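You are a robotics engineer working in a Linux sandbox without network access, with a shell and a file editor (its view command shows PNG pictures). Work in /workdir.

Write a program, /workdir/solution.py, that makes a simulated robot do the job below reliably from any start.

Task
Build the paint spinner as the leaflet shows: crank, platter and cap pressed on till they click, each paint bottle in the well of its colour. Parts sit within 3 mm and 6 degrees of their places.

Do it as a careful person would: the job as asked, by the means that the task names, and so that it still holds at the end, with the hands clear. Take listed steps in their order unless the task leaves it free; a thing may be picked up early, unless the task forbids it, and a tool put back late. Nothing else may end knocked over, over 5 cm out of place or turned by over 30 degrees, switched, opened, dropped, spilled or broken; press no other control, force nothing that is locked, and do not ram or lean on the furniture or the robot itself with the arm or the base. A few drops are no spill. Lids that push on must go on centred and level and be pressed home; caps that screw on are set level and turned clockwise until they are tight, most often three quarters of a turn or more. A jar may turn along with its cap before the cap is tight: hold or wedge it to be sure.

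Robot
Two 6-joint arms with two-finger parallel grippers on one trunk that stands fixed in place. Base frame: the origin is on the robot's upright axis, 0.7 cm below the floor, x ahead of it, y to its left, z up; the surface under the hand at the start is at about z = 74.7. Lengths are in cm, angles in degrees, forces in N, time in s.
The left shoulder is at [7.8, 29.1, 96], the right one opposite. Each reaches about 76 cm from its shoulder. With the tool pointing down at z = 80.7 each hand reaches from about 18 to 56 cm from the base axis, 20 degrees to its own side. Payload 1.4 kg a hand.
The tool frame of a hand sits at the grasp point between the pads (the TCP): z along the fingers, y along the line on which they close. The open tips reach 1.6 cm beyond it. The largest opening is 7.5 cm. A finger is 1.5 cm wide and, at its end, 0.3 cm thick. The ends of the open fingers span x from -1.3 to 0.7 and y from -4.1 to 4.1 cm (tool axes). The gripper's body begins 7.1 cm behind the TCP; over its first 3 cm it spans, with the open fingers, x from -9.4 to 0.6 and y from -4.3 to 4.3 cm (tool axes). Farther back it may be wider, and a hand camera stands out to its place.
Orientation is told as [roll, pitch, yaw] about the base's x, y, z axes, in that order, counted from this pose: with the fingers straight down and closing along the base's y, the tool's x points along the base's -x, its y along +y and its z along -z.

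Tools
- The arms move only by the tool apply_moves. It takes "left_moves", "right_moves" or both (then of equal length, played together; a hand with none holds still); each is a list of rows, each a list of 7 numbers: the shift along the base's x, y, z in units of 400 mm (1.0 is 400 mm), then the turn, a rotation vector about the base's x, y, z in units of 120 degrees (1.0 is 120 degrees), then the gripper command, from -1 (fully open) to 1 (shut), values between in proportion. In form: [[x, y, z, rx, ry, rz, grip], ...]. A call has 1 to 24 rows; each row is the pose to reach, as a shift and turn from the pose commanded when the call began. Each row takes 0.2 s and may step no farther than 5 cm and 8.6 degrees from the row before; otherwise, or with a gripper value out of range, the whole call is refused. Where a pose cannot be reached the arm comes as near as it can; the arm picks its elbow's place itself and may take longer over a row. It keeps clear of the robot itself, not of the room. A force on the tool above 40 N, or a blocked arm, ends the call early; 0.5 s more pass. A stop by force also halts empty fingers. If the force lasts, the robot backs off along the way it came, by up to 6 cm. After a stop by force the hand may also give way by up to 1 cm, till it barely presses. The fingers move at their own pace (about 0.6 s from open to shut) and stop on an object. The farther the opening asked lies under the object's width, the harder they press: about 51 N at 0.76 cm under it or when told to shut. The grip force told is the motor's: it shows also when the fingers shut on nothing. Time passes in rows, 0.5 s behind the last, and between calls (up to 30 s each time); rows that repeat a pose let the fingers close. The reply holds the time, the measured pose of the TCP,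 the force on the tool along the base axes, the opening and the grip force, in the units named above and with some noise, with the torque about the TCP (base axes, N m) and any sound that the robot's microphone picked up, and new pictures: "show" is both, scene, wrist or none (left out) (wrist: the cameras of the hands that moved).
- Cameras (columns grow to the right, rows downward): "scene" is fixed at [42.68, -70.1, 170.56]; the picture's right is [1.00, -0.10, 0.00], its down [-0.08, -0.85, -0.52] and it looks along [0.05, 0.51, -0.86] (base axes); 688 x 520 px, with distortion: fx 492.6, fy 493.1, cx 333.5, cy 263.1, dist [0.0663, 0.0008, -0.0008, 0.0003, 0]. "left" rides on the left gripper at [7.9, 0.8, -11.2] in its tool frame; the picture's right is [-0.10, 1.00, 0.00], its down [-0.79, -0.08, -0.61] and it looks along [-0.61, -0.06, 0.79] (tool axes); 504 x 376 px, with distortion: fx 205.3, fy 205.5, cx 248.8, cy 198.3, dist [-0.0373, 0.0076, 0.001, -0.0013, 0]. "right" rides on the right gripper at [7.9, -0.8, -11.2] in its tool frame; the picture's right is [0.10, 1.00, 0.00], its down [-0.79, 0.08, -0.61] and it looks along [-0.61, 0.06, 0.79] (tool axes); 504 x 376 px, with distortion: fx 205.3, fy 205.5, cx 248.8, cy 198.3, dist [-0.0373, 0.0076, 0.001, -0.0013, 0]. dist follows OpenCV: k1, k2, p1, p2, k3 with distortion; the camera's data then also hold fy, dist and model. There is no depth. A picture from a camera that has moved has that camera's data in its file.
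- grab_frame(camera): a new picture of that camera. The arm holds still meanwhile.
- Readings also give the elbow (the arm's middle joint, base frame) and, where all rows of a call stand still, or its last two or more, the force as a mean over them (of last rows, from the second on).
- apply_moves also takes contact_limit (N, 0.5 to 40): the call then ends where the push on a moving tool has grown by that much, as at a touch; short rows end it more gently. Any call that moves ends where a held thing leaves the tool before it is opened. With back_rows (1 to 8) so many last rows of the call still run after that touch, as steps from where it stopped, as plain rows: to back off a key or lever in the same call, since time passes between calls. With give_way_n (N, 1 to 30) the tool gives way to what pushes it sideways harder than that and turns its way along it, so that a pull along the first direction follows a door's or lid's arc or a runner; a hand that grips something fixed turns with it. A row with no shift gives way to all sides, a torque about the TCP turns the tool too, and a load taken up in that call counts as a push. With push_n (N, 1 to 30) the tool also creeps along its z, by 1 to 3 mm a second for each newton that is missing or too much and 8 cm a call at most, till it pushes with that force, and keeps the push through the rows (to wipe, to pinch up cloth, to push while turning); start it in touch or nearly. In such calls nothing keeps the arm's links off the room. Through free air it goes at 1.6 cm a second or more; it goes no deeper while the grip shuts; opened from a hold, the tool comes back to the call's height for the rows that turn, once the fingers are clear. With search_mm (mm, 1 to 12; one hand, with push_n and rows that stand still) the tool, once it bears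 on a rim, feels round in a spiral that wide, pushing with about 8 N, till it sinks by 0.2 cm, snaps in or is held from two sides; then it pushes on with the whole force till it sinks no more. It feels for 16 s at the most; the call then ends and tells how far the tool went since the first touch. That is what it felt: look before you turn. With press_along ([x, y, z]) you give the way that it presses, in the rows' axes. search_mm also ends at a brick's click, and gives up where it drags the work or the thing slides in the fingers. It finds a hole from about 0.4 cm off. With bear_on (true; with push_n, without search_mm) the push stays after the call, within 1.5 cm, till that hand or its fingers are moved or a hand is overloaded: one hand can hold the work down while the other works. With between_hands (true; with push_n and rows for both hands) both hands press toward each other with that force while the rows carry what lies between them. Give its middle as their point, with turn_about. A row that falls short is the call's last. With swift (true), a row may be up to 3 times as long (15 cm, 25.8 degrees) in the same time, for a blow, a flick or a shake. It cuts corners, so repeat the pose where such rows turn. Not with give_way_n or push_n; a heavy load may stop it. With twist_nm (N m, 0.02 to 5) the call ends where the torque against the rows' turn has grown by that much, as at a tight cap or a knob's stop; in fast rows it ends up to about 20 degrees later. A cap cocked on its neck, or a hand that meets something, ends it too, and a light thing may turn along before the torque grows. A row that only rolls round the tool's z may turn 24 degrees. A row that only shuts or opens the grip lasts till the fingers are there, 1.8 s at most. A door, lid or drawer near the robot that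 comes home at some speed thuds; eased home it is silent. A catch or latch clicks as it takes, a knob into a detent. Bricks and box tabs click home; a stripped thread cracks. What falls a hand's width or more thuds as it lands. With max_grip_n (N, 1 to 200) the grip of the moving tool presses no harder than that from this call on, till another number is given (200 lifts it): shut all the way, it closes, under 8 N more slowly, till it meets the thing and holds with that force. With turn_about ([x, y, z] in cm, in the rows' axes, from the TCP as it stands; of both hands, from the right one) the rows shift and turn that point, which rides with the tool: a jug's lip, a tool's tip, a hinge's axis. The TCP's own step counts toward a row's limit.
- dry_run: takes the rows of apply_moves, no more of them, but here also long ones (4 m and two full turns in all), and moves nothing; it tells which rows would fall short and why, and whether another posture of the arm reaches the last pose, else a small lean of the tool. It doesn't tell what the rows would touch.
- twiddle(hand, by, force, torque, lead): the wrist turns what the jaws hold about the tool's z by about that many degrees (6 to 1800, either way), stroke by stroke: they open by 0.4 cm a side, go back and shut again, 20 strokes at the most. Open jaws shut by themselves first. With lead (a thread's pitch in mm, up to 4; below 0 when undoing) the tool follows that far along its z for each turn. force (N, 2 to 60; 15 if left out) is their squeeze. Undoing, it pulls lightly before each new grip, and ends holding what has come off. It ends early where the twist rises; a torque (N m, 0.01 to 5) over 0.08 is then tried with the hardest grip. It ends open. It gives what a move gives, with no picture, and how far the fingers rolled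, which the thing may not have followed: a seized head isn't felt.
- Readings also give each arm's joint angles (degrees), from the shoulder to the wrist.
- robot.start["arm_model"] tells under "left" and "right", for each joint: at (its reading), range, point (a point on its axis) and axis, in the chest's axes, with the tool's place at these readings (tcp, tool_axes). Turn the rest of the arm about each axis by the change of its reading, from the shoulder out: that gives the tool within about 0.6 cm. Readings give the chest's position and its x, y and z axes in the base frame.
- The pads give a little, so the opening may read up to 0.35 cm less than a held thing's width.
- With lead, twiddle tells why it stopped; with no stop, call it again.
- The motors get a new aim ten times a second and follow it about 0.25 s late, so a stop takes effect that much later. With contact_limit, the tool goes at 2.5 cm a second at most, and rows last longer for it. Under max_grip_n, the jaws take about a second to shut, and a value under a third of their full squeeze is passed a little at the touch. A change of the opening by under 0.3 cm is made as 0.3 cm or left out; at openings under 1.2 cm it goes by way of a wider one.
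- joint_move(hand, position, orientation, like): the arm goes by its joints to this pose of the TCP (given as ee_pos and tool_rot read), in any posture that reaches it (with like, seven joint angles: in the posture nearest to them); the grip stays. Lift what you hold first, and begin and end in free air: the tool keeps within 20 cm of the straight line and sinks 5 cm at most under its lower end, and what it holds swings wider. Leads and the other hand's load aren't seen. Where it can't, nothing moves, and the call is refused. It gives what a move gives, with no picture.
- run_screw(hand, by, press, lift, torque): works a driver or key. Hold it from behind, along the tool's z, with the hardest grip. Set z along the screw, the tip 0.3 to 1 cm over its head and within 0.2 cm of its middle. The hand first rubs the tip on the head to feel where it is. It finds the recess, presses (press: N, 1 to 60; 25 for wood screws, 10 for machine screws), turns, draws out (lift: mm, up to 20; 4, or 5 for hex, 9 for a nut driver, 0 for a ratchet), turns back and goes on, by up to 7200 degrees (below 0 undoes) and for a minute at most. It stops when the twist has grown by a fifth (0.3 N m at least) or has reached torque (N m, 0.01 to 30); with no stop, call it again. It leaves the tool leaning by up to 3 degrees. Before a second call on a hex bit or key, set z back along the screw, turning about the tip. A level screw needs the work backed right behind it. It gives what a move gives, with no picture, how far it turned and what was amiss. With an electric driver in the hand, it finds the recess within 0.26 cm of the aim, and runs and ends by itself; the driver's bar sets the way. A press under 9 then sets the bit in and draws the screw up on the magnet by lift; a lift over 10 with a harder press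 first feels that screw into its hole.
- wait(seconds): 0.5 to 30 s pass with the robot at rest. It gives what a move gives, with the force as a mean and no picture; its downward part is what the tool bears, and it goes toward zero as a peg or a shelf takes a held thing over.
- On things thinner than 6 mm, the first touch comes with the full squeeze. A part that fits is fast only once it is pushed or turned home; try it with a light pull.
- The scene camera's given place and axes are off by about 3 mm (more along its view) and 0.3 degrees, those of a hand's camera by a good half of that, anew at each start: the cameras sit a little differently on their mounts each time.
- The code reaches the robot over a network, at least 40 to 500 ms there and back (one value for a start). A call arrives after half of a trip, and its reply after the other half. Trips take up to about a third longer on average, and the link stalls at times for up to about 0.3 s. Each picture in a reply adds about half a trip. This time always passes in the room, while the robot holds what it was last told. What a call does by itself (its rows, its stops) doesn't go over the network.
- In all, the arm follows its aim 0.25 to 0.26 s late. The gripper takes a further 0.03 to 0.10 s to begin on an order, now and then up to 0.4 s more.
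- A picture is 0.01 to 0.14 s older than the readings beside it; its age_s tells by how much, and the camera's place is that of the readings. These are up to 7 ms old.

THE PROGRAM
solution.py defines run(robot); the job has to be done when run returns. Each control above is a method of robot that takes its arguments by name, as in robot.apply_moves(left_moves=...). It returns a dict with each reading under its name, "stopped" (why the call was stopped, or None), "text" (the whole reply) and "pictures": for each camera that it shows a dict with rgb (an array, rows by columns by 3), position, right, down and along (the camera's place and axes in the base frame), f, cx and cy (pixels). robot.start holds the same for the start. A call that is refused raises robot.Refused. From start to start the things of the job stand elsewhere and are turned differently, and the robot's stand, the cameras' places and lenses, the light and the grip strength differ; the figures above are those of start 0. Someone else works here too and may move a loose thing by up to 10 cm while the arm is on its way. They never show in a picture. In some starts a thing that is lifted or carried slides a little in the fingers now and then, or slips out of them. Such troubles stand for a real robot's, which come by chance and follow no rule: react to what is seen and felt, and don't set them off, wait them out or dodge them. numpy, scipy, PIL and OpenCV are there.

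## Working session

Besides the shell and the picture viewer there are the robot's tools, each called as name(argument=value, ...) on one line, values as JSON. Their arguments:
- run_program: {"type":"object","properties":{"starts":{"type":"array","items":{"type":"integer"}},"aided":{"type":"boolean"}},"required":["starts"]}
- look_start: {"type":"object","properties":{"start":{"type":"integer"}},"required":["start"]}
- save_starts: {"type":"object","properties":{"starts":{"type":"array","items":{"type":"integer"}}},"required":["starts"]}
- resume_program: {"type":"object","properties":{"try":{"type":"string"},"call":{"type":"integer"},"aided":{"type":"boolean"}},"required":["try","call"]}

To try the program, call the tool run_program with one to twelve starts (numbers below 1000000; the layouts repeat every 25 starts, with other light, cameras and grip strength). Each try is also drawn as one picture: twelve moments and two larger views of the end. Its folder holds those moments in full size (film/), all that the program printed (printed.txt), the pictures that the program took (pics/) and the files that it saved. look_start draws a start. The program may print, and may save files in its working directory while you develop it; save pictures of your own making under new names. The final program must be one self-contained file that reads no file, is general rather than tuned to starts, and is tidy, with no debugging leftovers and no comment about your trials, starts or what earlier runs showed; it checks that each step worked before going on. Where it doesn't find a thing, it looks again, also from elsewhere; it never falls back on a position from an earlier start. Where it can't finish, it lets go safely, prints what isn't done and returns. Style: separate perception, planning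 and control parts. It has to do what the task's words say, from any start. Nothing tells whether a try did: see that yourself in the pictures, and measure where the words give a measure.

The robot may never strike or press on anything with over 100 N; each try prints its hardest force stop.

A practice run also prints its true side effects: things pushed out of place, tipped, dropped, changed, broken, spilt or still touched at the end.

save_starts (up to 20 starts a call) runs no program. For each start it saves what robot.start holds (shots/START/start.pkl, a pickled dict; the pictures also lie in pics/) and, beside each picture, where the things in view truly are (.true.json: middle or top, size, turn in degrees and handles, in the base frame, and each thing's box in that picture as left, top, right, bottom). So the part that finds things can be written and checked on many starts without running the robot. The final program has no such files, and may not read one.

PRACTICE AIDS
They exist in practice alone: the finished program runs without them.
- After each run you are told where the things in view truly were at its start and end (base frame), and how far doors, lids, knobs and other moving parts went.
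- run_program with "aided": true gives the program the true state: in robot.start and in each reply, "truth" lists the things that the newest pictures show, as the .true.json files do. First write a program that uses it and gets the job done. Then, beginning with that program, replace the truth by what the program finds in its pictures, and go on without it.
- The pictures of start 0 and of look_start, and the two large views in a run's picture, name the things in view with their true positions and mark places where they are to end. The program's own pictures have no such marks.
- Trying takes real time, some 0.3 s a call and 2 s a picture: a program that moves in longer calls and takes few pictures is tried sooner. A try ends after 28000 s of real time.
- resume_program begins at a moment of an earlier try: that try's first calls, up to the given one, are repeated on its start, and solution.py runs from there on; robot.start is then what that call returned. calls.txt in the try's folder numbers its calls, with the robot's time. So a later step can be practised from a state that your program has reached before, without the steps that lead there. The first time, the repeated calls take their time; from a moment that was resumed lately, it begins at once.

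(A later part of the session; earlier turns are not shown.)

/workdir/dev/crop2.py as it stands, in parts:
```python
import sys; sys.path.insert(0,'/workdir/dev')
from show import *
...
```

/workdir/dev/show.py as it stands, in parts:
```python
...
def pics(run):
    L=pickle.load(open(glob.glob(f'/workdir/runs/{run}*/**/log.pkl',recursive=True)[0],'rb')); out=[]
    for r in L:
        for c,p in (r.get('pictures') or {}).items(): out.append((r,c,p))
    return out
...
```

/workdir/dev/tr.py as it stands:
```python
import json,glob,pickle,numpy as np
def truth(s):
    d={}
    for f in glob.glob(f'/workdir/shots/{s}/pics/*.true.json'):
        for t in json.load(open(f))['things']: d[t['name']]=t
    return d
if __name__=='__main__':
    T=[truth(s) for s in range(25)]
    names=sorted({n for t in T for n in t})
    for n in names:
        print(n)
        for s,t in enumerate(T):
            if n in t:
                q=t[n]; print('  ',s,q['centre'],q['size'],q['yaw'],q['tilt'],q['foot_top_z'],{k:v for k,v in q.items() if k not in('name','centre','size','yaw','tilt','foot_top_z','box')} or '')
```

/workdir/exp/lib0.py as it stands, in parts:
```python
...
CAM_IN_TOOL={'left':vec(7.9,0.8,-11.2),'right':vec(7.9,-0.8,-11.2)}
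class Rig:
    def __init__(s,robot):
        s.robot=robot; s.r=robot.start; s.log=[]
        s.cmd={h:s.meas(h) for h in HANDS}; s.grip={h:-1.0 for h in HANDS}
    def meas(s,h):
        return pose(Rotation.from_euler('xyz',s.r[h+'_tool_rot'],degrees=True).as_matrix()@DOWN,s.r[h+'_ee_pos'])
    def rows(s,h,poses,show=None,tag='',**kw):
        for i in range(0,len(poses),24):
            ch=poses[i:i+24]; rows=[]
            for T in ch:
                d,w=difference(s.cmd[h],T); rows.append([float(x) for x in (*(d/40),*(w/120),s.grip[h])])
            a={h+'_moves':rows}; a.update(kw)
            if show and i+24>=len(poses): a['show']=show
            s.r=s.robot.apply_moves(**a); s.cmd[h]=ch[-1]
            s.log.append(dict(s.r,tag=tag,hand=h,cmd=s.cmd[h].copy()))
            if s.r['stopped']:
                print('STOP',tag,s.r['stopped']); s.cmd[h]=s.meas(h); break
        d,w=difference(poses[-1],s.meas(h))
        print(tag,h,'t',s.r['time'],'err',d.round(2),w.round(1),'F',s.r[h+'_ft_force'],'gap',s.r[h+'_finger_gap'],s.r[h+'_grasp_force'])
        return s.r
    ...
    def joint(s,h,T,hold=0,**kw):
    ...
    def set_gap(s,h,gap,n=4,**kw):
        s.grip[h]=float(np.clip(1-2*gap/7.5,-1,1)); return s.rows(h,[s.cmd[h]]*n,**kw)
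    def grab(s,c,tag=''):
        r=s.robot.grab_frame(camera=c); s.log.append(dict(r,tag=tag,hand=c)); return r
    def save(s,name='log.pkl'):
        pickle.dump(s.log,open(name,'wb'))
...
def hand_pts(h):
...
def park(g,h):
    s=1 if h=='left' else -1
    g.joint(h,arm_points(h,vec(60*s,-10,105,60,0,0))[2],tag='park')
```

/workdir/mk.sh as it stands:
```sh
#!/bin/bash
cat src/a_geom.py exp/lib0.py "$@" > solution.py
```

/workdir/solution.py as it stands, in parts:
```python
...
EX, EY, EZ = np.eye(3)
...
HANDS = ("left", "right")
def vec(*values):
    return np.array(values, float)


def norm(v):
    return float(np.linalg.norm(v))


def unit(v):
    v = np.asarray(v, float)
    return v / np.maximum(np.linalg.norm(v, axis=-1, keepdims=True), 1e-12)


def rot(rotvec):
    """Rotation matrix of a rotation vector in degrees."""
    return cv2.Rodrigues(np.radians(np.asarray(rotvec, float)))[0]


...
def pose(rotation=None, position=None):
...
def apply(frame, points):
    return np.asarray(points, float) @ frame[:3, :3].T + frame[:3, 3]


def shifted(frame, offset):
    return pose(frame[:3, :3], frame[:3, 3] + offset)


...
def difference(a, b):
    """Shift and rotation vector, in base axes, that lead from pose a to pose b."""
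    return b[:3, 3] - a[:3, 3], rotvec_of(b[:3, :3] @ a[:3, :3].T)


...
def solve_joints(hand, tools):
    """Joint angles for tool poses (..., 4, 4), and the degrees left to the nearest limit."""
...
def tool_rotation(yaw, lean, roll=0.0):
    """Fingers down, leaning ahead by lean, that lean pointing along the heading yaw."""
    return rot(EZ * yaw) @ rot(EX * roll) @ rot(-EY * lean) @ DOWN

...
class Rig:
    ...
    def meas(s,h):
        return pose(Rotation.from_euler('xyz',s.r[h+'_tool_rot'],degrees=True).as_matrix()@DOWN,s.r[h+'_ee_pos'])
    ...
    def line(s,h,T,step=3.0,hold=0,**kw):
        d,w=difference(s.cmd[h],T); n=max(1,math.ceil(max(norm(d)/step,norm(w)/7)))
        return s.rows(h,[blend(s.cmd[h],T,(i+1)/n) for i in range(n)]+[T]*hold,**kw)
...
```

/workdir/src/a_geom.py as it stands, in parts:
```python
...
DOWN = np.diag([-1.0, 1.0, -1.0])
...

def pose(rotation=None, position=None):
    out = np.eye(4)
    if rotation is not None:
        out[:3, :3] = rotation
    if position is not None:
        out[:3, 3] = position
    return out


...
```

View /workdir/view/v.png

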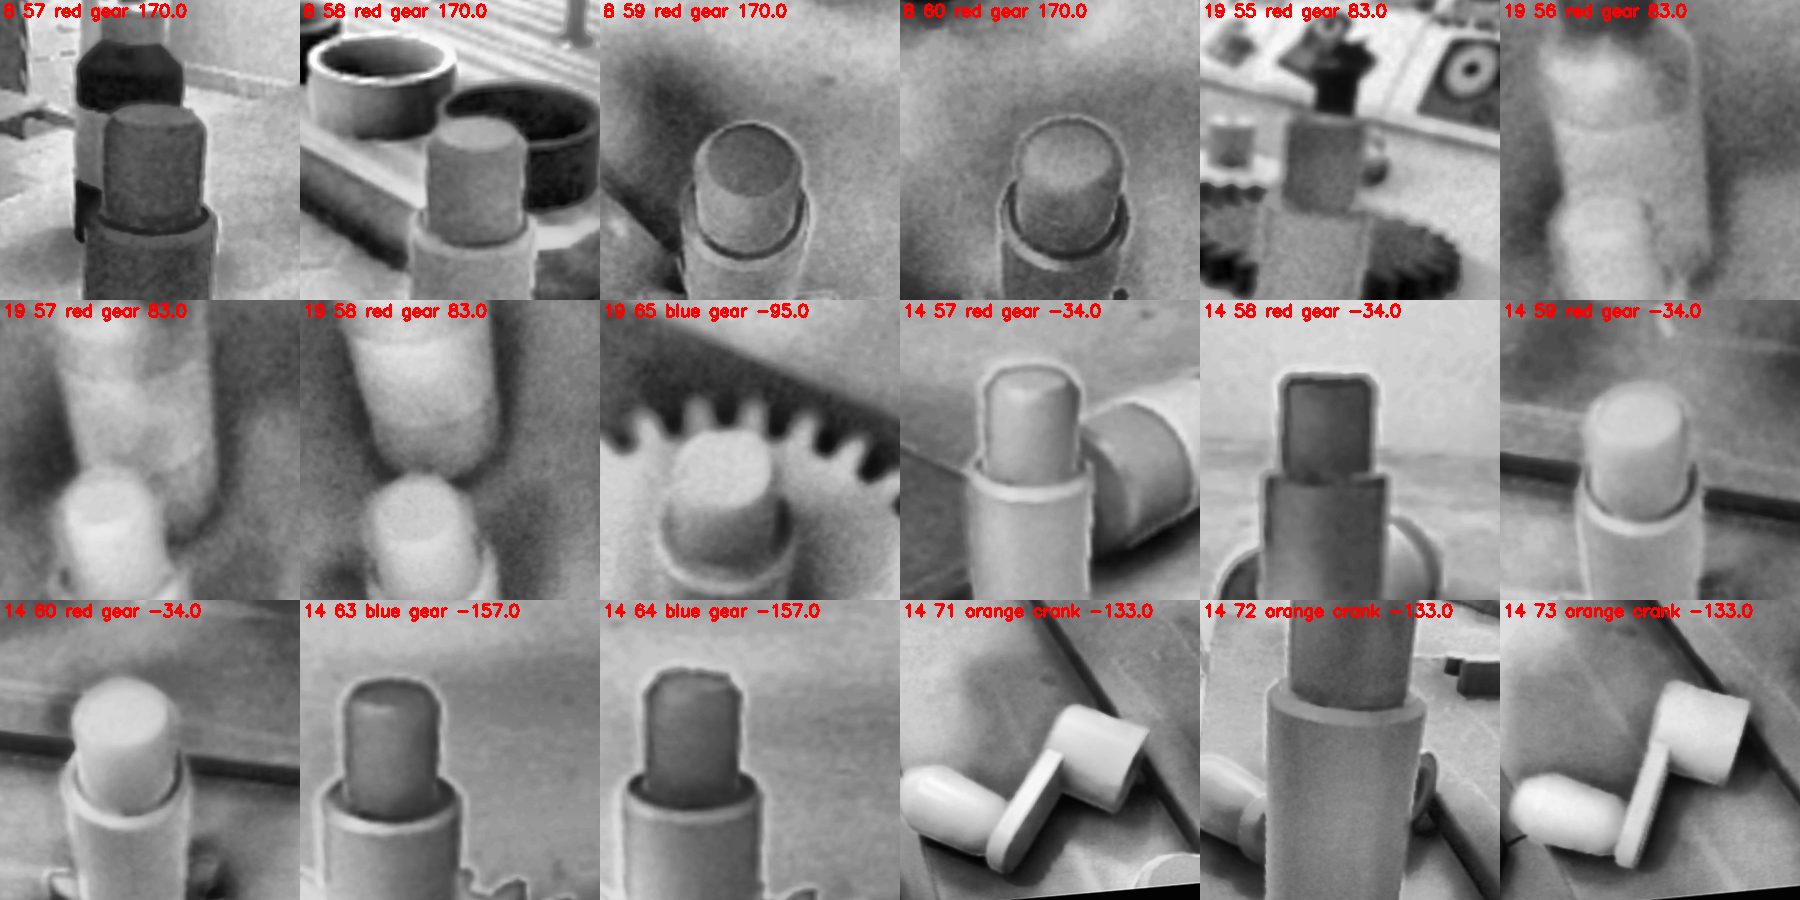

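```bash
cd /workdir
sed -i "s|        print(tag,h,'t',|        if s.verbose: print(tag,h,'t',|; s|^class Rig:|class Rig:\n    verbose=False|" exp/lib0.py; cat > exp/e3.py <<'E'
def run(robot):
    g=Rig(robot); rng=np.random.default_rng(1)
    park(g,'right'); park(g,'left')
    for h in HANDS:
        g.joint(h,pose(tool_rotation(40 if h=='left' else -40,60),[55,70 if h=='left' else -70,92]))
        for gap in (7.5,5,2.5,0):
            g.set_gap(h,gap,show='wrist',tag='gap%.1f'%gap)
        g.set_gap(h,7.5); park(g,h)
    V=pose(tool_rotation(40,75),[42,-2,110]); g.joint('right',V)
    a=math.radians(5); c=apply(V,CAM_IN_TOOL['right']+25*vec(math.sin(a),0,math.cos(a)))
    print(c)
    V=pose(tool_rotation(50,20),[36,-3,98]); g.joint('right',V)
    c=apply(V,CAM_IN_TOOL['right']+20*vec(0,0,1)); print(c)
    for roll in (0,45,90,-45,-90):
        R=tool_rotation(-45,85)@rot(EZ*roll)
        L=pose(R,c+R@vec(1,0,2)+[0,2,1])
        if roll==0: g.joint('left',shifted(L,-R[:,2]*4+[0,12,0]))
        g.joint('left',L,hold=2,tag='l'); g.log[-1]['tag']='l'; g.grab('right','hand'); g.log[-1]['reading']=dict(g.r,pictures=None)
        if roll in (0,90): g.grab('scene','hand'); g.log[-1]['reading']=dict(g.r,pictures=None)
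    g.save()
E
./mk.sh exp/e3.py; python3 - <<'E'
from solution import *
V=pose(tool_rotation(50,20),[36,-3,98]); print(solve_joints('right',V))
c=apply(V,CAM_IN_TOOL['right']+20*vec(0,0,1)); print(c)
for roll in (0,45,90,-45,-90):
    R=tool_rotation(-45,85)@rot(EZ*roll); L=pose(R,c+R@vec(1,0,2)+[0,2,1])
    a=apply(L,hand_pts('left')); b=apply(V,hand_pts('right'))
    print(solve_joints('left',L),solve_joints('left',shifted(L,-R[:,2]*4+[0,12,0]))[1],np.linalg.norm(a[:,None]-b,axis=2).min(),a[:,2].min())
E
```

```text
(array([41.66770033, 20.22539331, 80.53092468, 59.43830047,  2.84094391,
        7.83623956]), np.float64(28.561699533507763))
[33.77570317 -6.89539279 87.0287458 ]
(array([-54.51462918,  34.34516951, 145.20819585, -84.48398401,
         9.47808857,   0.83690271]), np.float64(3.516015990038113)) -23.53741108557388 0.17997074421184123 76.9758617307979
(array([-58.94789994,  37.35103114, 143.87742913, -86.07736328,
        13.8937564 , -43.75995733]), np.float64(1.9226367234018795)) -30.728062706710517 1.0921800149022685 81.01156074501905
(array([-60.83312574,  43.99177074, 142.46269295, -91.25834394,
        15.77130339, -88.58410723]), np.float64(-3.2583439367338656)) -42.597090950527644 1.3912331391843897 81.76172811190901
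(array([-50.01879518,  36.93065477, 145.78695296, -87.69846234,
         4.99964843,  45.43853044]), np.float64(0.3015376644267036)) -26.541259447896607 0.9558056022587402 79.88449510277464
(array([-48.14547481,  43.71872463, 145.11046604, -93.82168481,
         3.13349336,  90.27441984]), np.float64(-5.821684808720136)) -36.01512880088751 1.2887978255834296 81.76172811190901
```

```bash
cd /workdir; cat > exp/e3.py <<'E'
V=pose(tool_rotation(55,80),[44,-3,108])
c=apply(V,CAM_IN_TOOL['right']+25*vec(0,0,1))
LS=[]
for roll in (0,45,90,0,-45,-90):
    R=tool_rotation(-35,85)@rot(EZ*roll); LS.append(pose(R,c+R@vec(1,0,7)))
def run(robot):
    g=Rig(robot)
    park(g,'right'); park(g,'left')
    for h in HANDS:
        g.joint(h,pose(tool_rotation(40 if h=='left' else -40,60),[55,70 if h=='left' else -70,92]))
        for gap in (7.5,5,2.5,0):
            g.set_gap(h,gap,show='wrist',tag='gap%.1f'%gap)
        g.set_gap(h,7.5); park(g,h)
    g.joint('left',LS[0]); g.joint('right',V)
    for L in LS:
        g.joint('left',L,hold=2,tag='l'); g.grab('right','hand'); g.log[-1]['reading']=dict(g.r,pictures=None)
        g.grab('scene','hand'); g.log[-1]['reading']=dict(g.r,pictures=None)
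    g.save()
E
./mk.sh exp/e3.py; python3 - <<'E'
from solution import *
print(solve_joints('right',V),c)
for L in LS:
    a=apply(L,hand_pts('left')); b=apply(V,hand_pts('right'))
    print(solve_joints('left',L)[1],np.linalg.norm(a[:,None]-b,axis=2).min(),a[:,2].min(),a[:,0].max())
E
```

```text
(array([ 26.0706257 ,  -3.2507051 , 120.01369429, -15.37227776,
        28.44938237,   5.48217862]), np.float64(53.126454591158854)) [51.66358046  6.54996972 97.8236739 ]
39.70422104562106 5.140974582305901 86.33501111164831 61.11191997433336
37.194075273541095 5.7087172637055055 90.37071012586946 61.20060915632302
27.566458070718 4.914069341206687 91.12087749275942 59.9564147223445
39.70422104562106 5.140974582305901 86.33501111164831 61.11191997433336
38.28154343087259 8.04663609127292 89.24364448362505 60.30970597492926
29.256297211812395 8.105679853694186 91.12087749275942 59.153407711453035
```

run_program(starts=[8])

```text
start 8: the program ran to its end; ended at 68 s after 36 calls; force stops 0; side effects: none; picture: runs/006_start8/film.png
truly, at the start (base frame, cm): spinner base middle [51.9, 13.3, 77.3], turned -86.0 degrees; red gear middle [39.2, -4.8, 78.4], turned 170.0 degrees; yellow gear middle [55.5, -16.5, 76.4], turned -92.0 degrees; blue gear middle [69.3, -21.5, 77.2], turned -105.0 degrees; gear bridge middle [45.9, -17.7, 77.2], turned -92.0 degrees; splash guard middle [58.2, 55.9, 77.4], turned -19.0 degrees; round card middle [45.0, 38.7, 77.3], turned -87.0 degrees; red paint bottle middle [37.6, 12.4, 78.5], turned -97.0 degrees; yellow paint bottle middle [35.2, -18.4, 79.3], turned 118.0 degrees; blue paint bottle middle [31.9, 5.2, 78.5], turned 101.0 degrees; orange crank middle [34.6, -37.7, 75.3], turned -173.0 degrees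; black platter middle [58.0, 39.4, 76.9], turned -87.0 degrees; purple cap middle [39.7, 63.6, 75.6], turned 132.0 degrees; bowl board middle [50.6, 45.8, 76.3], turned -87.0 degrees; gear board middle [46.4, -17.7, 75.4], turned -92.0 degrees
truly, at the end (base frame, cm): spinner base middle [51.9, 13.3, 77.3], turned -86.0 degrees; yellow gear middle [55.5, -16.5, 76.4], turned -92.0 degrees; blue gear middle [69.3, -21.5, 77.2], turned -105.0 degrees; gear bridge middle [45.9, -17.7, 77.2], turned -92.0 degrees; splash guard middle [58.2, 55.9, 77.4], turned -19.0 degrees; red paint bottle middle [37.6, 12.4, 78.5], turned -97.0 degrees; yellow paint bottle middle [35.2, -18.4, 79.3], turned 118.0 degrees; blue paint bottle middle [31.9, 5.2, 78.5], turned 101.0 degrees; orange crank middle [34.6, -37.7, 75.3], turned -173.0 degrees; black platter middle [58.0, 39.4, 76.9], turned -87.0 degrees; gear board middle [46.4, -17.7, 75.4], turned -92.0 degrees; spinner leaflet middle [83.8, 13.7, 87.5], turned -99.0 degrees
```

```bash
cd /workdir; python3 dev/show.py 006 "[4,7,8,12,16,18]" 1.3 3 "(0,0,504,376)" 0.55
```

```text
(no output)
```

View /workdir/view/v.png

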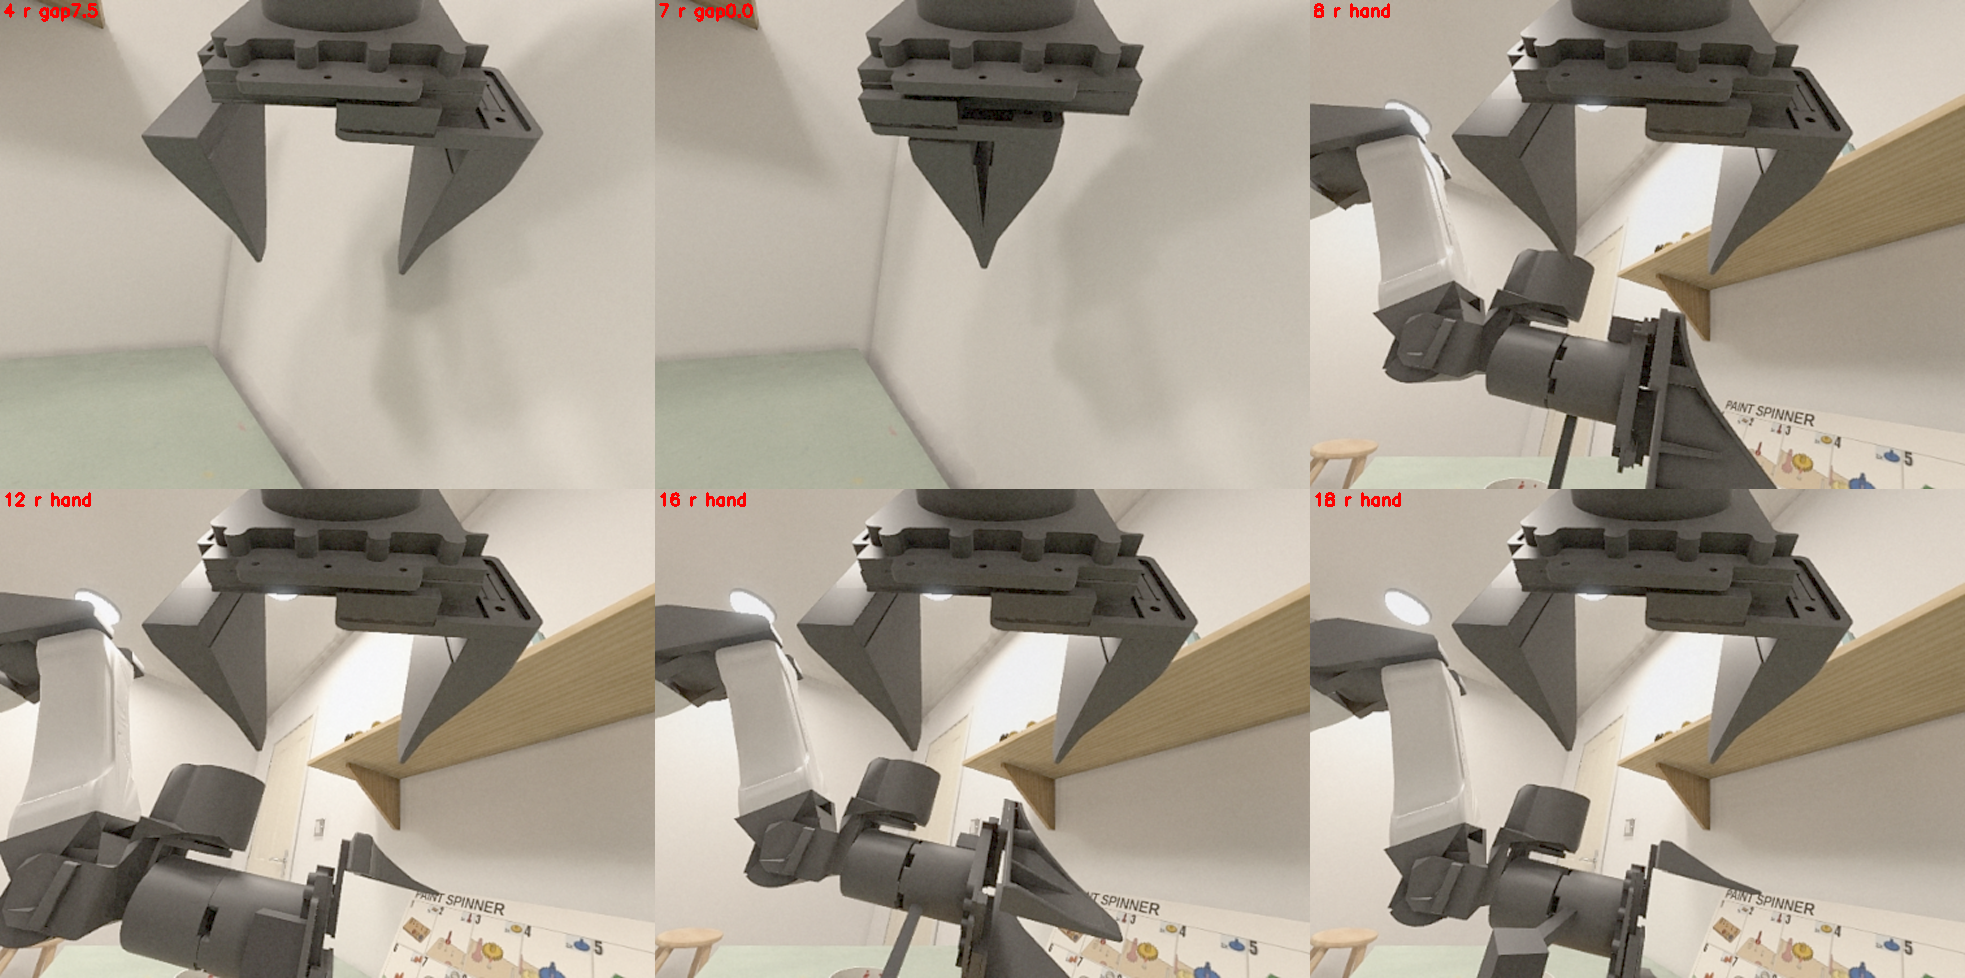

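```bash
cd /workdir; cat > exp/e3.py <<'E'
V=pose(tool_rotation(55,75),[42,-7,104])
c=apply(V,CAM_IN_TOOL['right']+27*unit(vec(-.25,0,1)))
LS=[]
for roll in (0,45,90,0,-45,-90):
    R=tool_rotation(-35,85)@rot(EZ*roll); LS.append(pose(R,c+R@vec(1,0,7)))
def run(robot):
    g=Rig(robot); out=open('out.txt','w')
    park(g,'right'); park(g,'left')
    g.joint('left',LS[0]); g.joint('right',V)
    for L in LS:
        g.joint('left',L,hold=2,tag='l'); g.grab('right','hand'); g.log[-1]['reading']=dict(g.r,pictures=None)
    park(g,'right'); park(g,'left')
    h='right'; T=pose(tool_rotation(-20,25),[55,-48,79]); g.joint(h,shifted(T,[0,0,12])); g.set_gap(h,0); g.line(h,T,hold=2)
    def rep(tag,full=False):
        d,w=difference(T,g.meas(h)); print(tag,g.r['time'],d.round(2),w.round(1),g.r['right_ft_force'],g.r.get('right_mean force'),g.r['stopped'],file=out)
        if full: print('   ',[l for l in g.r['text'].split('\n') if not l.startswith(('left_','right_','chest','time','right joints'))],[k for k in g.r if not k.startswith(('left','right','chest'))],file=out)
    for ax in (EX,EY,EZ):
        for k in (1,2,3,4,3,2,1,0,-1,-2,-1,0):
            g.line(h,shifted(T,ax*0.1*k),hold=1); rep('step %s %d'%(ax,k))
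    def raw(ds,**kw):
        g.r=robot.apply_moves(right_moves=[[d[0]/40,d[1]/40,d[2]/40,0,0,0,1] for d in ds],**kw)
    raw([(0,0,-0.25*(i+1)) for i in range(20)],contact_limit=5); rep('touch',1)
    raw([(0,0,0)]*3); rep('still')
    for i in range(5): raw([(0,0,-0.3)]*3); rep('deeper')
    raw([(0,0,2)]*3); rep('up2')
    raw([(0,0,0)]*12,push_n=8,press_along=[0,0,-1]); rep('push',1)
    raw([(0,0,0)]*3); rep('still')
    raw([(0,0,0)]*6,push_n=8,press_along=[0,0,-1],search_mm=4); rep('search',1)
    raw([(0,0,0)]*3); rep('still')
    raw([(0,0,1)]*3); rep('up1')
    g.save()
E
./mk.sh exp/e3.py; python3 - <<'E'
from solution import *
print(solve_joints('right',V),c)
for L in LS:
    a=apply(L,hand_pts('left')); b=apply(V,hand_pts('right'))
    print(solve_joints('left',L)[1],np.linalg.norm(a[:,None]-b,axis=2).min(),a[:,2].min(),a[:,0].max())
E
```

```text
(array([ 21.43810179,  -8.06593547, 128.69501545, -12.80356799,
        32.2761227 ,   9.74329674]), np.float64(46.30498455316308)) [50.76175813  4.11832997 98.81382113]
41.977133605538974 6.1375451759310495 87.32515833966573 60.21009764721152
39.663258241886524 4.203730355594426 91.36085735388689 60.29878682920118
27.872144200025645 4.32125647692876 92.11102472077684 59.054592395222656
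41.977133605538974 6.1375451759310495 87.32515833966573 60.21009764721152
40.33587219472354 7.335113768864789 90.23379171164247 59.40788364780742
28.937841914324864 4.113348971813668 92.11102472077684 58.25158538433119
```

run_program(starts=[8], aided=true)

```text
start 8: the program ran to its end; ended at 134 s after 70 calls; force stops 0; side effects: none; picture: runs/007_start8/film.png
truly, at the start (base frame, cm): spinner base middle [51.9, 13.3, 77.3], turned -86.0 degrees; red gear middle [39.2, -4.8, 78.4], turned 170.0 degrees; yellow gear middle [55.5, -16.5, 76.4], turned -92.0 degrees; blue gear middle [69.3, -21.5, 77.2], turned -105.0 degrees; gear bridge middle [45.9, -17.7, 77.2], turned -92.0 degrees; splash guard middle [58.2, 55.9, 77.4], turned -19.0 degrees; round card middle [45.0, 38.7, 77.3], turned -87.0 degrees; red paint bottle middle [37.6, 12.4, 78.5], turned -97.0 degrees; yellow paint bottle middle [35.2, -18.4, 79.3], turned 118.0 degrees; blue paint bottle middle [31.9, 5.2, 78.5], turned 101.0 degrees; orange crank middle [34.6, -37.7, 75.3], turned -173.0 degrees; black platter middle [58.0, 39.4, 76.9], turned -87.0 degrees; purple cap middle [39.7, 63.6, 75.6], turned 132.0 degrees; bowl board middle [50.6, 45.8, 76.3], turned -87.0 degrees; gear board middle [46.4, -17.7, 75.4], turned -92.0 degrees
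truly, at the end (base frame, cm): spinner base middle [51.9, 13.3, 77.3], turned -86.0 degrees; red gear middle [39.2, -4.8, 78.4], turned 170.0 degrees; yellow gear middle [55.5, -16.5, 76.4], turned -92.0 degrees; blue gear middle [69.3, -21.5, 77.2], turned -105.0 degrees; gear bridge middle [45.9, -17.7, 77.2], turned -92.0 degrees; splash guard middle [58.2, 55.9, 77.4], turned -19.0 degrees; round card middle [45.0, 38.7, 77.3], turned -87.0 degrees; red paint bottle middle [37.6, 12.4, 78.5], turned -97.0 degrees; yellow paint bottle middle [35.2, -18.4, 79.3], turned 118.0 degrees; blue paint bottle middle [31.9, 5.2, 78.5], turned 101.0 degrees; black platter middle [58.0, 39.4, 76.9], turned -87.0 degrees; purple cap middle [39.7, 63.6, 75.6], turned 132.0 degrees; gear board middle [46.4, -17.7, 75.4], turned -92.0 degrees; bowl board middle [50.6, 45.8, 76.3], turned -87.0 degrees
```

```bash
cd /workdir; cat runs/007*/out.txt | sed 's/None//g; s/\[1. 0. 0.\]/x/; s/\[0. 1. 0.\]/y/; s/\[0. 0. 1.\]/z/'; cat > dev/hv.py <<'E'
import sys; sys.path.insert(0,'/workdir/dev'); sys.path.insert(0,'/workdir/src')
from show import *
from a_geom import *
P=pics('007'); ims=[]
for i,axis,offs in ((0,0,-4.0),(5,1,0.0)):
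    r,c,p=P[i]; rd=r['reading']; T=pose(Rotation.from_euler('xyz',rd['left_tool_rot'],degrees=True).as_matrix()@DOWN,rd['left_ee_pos'])
    z,x=np.meshgrid(np.arange(-27,4,1/32),np.arange(-14,12,1/32)); X=np.zeros(z.shape+(3,)); X[...,2]=z; X[...,axis]=x; X[...,1-axis]=offs
    W=(apply(T,X)-p['position'])@np.array([p['right'],p['down'],p['along']]).T; a=W[...,:2]/W[...,2:]; r2=(a**2).sum(-1,keepdims=True); a=a*(1+p['dist'][0]*r2+p['dist'][1]*r2**2)
    uv=(a*p['f']+[p['cx'],p['cy']]).astype(np.float32); im=cv2.remap(p['rgb'][:,:,::-1],uv,None,cv2.INTER_CUBIC); im=(255*(im/255.)**.5).astype(np.uint8)
    for k in range(-26,4,2): cv2.line(im,((k+27)*32,0),((k+27)*32,2000),(0,0,255) if k==0 else (255,120,0),1); cv2.putText(im,str(k),((k+27)*32,12),0,.45,(0,0,255))
    for k in range(-14,12,2): cv2.line(im,(0,(k+14)*32),(2000,(k+14)*32),(0,0,255) if k==0 else (255,120,0),1); cv2.putText(im,str(k),(0,(k+14)*32),0,.45,(0,0,255))
    ims.append(im)
cv2.imwrite('/workdir/view/v.png',np.hstack(ims))
E
python3 dev/hv.py
```

```text
step x 1 51.2 [0.1  0.09 0.2 ] [ 0.1 -0.   0.3] [-0.5, 1.0, 0.9]  
step x 2 52.4 [0.13 0.05 0.13] [0.1 0.1 0.2] [-3.2, 0.1, 1.0]  
step x 3 53.6 [0.24 0.07 0.14] [ 0.1 -0.   0.3] [-3.8, 0.9, 0.7]  
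step x 4 54.9 [0.53 0.02 0.15] [-0.  -0.3  0.3] [-4.1, 1.1, 0.4]  
step x 3 56.1 [0.37 0.02 0.03] [ 0.1 -0.   0.2] [1.4, 0.3, 0.4]  
step x 2 57.3 [ 0.17  0.05 -0.08] [0.2 0.2 0.2] [3.7, -0.8, -1.2]  
step x 1 58.6 [ 0.08  0.09 -0.18] [0.2 0.3 0.2] [3.9, -1.6, -1.0]  
step x 0 59.8 [-0.03  0.04 -0.19] [0.3 0.4 0.1] [3.9, -1.6, 0.0]  
step x -1 61.0 [-0.13  0.08 -0.21] [0.3 0.4 0.1] [4.1, -0.8, -0.7]  
step x -2 62.2 [-0.27  0.04 -0.2 ] [0.3 0.4 0.1] [4.8, -1.1, -1.2]  
step x -1 63.5 [-0.27  0.04 -0.2 ] [0.3 0.4 0.1] [4.4, -1.3, -0.5]  
step x 0 64.8 [-0.06  0.03 -0.1 ] [0.2 0.2 0.1] [-1.6, 0.8, 0.0]  
step y 1 66.0 [ 0.02  0.11 -0.07] [0.1 0.1 0.2] [0.0, 0.0, 0.8]  
step y 2 67.2 [ 0.03  0.22 -0.07] [0.2 0.2 0.3] [4.2, -2.1, -0.7]  
step y 3 68.4 [-0.05  0.22 -0.12] [0.2 0.3 0.3] [3.5, -2.5, -0.4]  
step y 4 69.7 [-0.14  0.42 -0.15] [0.3 0.3 0.4] [4.0, -1.8, 0.1]  
step y 3 71.0 [-0.14  0.38 -0.18] [0.3 0.3 0.4] [-0.8, -0.1, -0.7]  
step y 2 72.2 [-0.11  0.33 -0.14] [0.3 0.3 0.4] [-1.6, -0.1, 0.1]  
step y 1 73.5 [0.09 0.12 0.05] [ 0.1 -0.2  0.2] [-2.6, 1.7, 0.4]  
step y 0 74.8 [0.09 0.12 0.05] [ 0.1 -0.2  0.2] [-1.8, 1.2, 0.2]  
step y -1 76.1 [0.17 0.   0.09] [ 0.1 -0.2  0.1] [-0.6, 0.9, 1.2]  
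step y -2 77.3 [ 0.17 -0.15  0.12] [ 0.1 -0.3 -0. ] [-3.0, 1.0, 0.3]  
step y -1 78.5 [ 0.17 -0.15  0.12] [ 0.1 -0.3 -0. ] [-2.7, 1.1, 0.0]  
step y 0 79.8 [ 0.12 -0.02  0.08] [ 0.1 -0.2  0.1] [2.1, -1.2, -0.1]  
step z 1 81.0 [ 0.12 -0.02  0.08] [ 0.1 -0.2  0.1] [2.0, -1.5, 0.4]  
step z 2 82.3 [0.12 0.04 0.09] [ 0.1 -0.2  0.2] [2.0, -0.8, -0.6]  
step z 3 83.5 [0.09 0.07 0.16] [ 0.2 -0.1  0.2] [0.7, -1.2, -1.5]  
step z 4 84.8 [0.05 0.07 0.2 ] [0.2 0.  0.1] [-0.3, 0.5, -0.8]  
step z 3 86.1 [0.04 0.05 0.2 ] [0.2 0.  0.1] [0.3, -0.1, -1.6]  
step z 2 87.4 [-0.01  0.    0.13] [0.2 0.1 0.1] [3.2, -1.1, -1.1]  
step z 1 88.7 [0.   0.01 0.11] [0.2 0.1 0.1] [-1.4, 0.4, 0.2]  
step z 0 89.9 [-0.07  0.08  0.01] [0.2 0.1 0.1] [2.8, -0.3, 0.3]  
step z -1 91.2 [-0.04  0.07  0.  ] [0.2 0.1 0.1] [-0.3, -0.4, 1.1]  
step z -2 92.5 [-0.01  0.06 -0.03] [0.2 0.  0.1] [-1.9, -0.2, 1.5]  
step z -1 93.7 [-0.03  0.09 -0.04] [0.2 0.  0.2] [1.3, -1.4, -0.5]  
step z 0 94.9 [0.03 0.07 0.01] [ 0.2 -0.1  0.2] [-2.0, 1.3, 0.4]  
touch 99.0 [-0.01 -0.01 -3.36] [ 0.2 -0.1  0.1] [1.9, -1.0, 2.4]  stopped in row 17 (right hand): the force on the tool changed by as much as was asked; the commanded pose now lies on the row's line, as far along as the tool got
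    ["stopped in row 17 (right hand): the force on the tool changed by as much as was asked; the commanded pose now lies on the row's line, as far along as the tool got"] ['stopped', 'text', 'time', 'stopped in row 17 (right hand)', 'truth', 'pictures']
still 100.5 [-0.01 -0.01 -3.36] [ 0.2 -0.1  0.1] [1.4, 0.7, 2.0] [1.17, -0.41, 2.0] 
deeper 101.9 [-0.01  0.06 -3.41] [ 0.2 -0.1  0.2] [-3.7, 0.8, 3.5] [-3.08, 1.23, 3.28] 
deeper 103.3 [-0.03  0.01 -3.5 ] [0.2 0.1 0.1] [-6.7, 2.6, 8.3] [-7.08, 2.58, 8.65] 
deeper 104.8 [-0.04  0.01 -3.57] [0.2 0.1 0.1] [-8.4, 3.4, 12.4] [-8.15, 2.96, 13.22] 
deeper 106.2 [-0.07  0.   -3.66] [0.2 0.3 0. ] [-8.2, 2.6, 17.1] [-8.54, 2.99, 16.99] 
deeper 107.6 [-0.09  0.02 -3.71] [0.2 0.3 0. ] [-9.6, 2.6, 20.1] [-8.87, 3.13, 20.66] 
up2 109.1 [-0.06 -0.05 -3.26] [ 0.3  0.3 -0. ] [-0.4, 0.5, -1.3] [0.22, 0.19, -1.05] 
push 112.3 [ 0.06 -0.07 -3.53] [0.2 0.  0.1] [-5.5, 3.0, 10.4] [-5.01, 1.88, 8.54] 
    [] ['stopped', 'text', 'time', 'truth', 'pictures']
still 113.7 [ 0.06 -0.07 -3.53] [0.2 0.  0.1] [-5.2, 2.3, 11.1] [-5.84, 2.25, 10.47] 
search 130.7 [ 0.17  0.05 -3.48] [ 0.4  0.4 -0.4] [-4.6, 2.7, 9.2] [-3.73, 1.33, 10.11] 
    ['the right tool went since the first touch: [0.03, -0.01, 0.0]'] ['stopped', 'text', 'time', 'the right tool went since the first touch', 'truth', 'pictures']
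still 132.1 [ 0.15  0.03 -3.5 ] [ 0.4  0.4 -0.4] [-2.5, 1.7, 10.0] [-2.83, 1.21, 9.95] 
up1 133.8 [ 0.25  0.03 -3.25] [ 0.4  0.3 -0.4] [2.1, -1.1, -1.0] [-0.13, -0.09, -1.35] 
```

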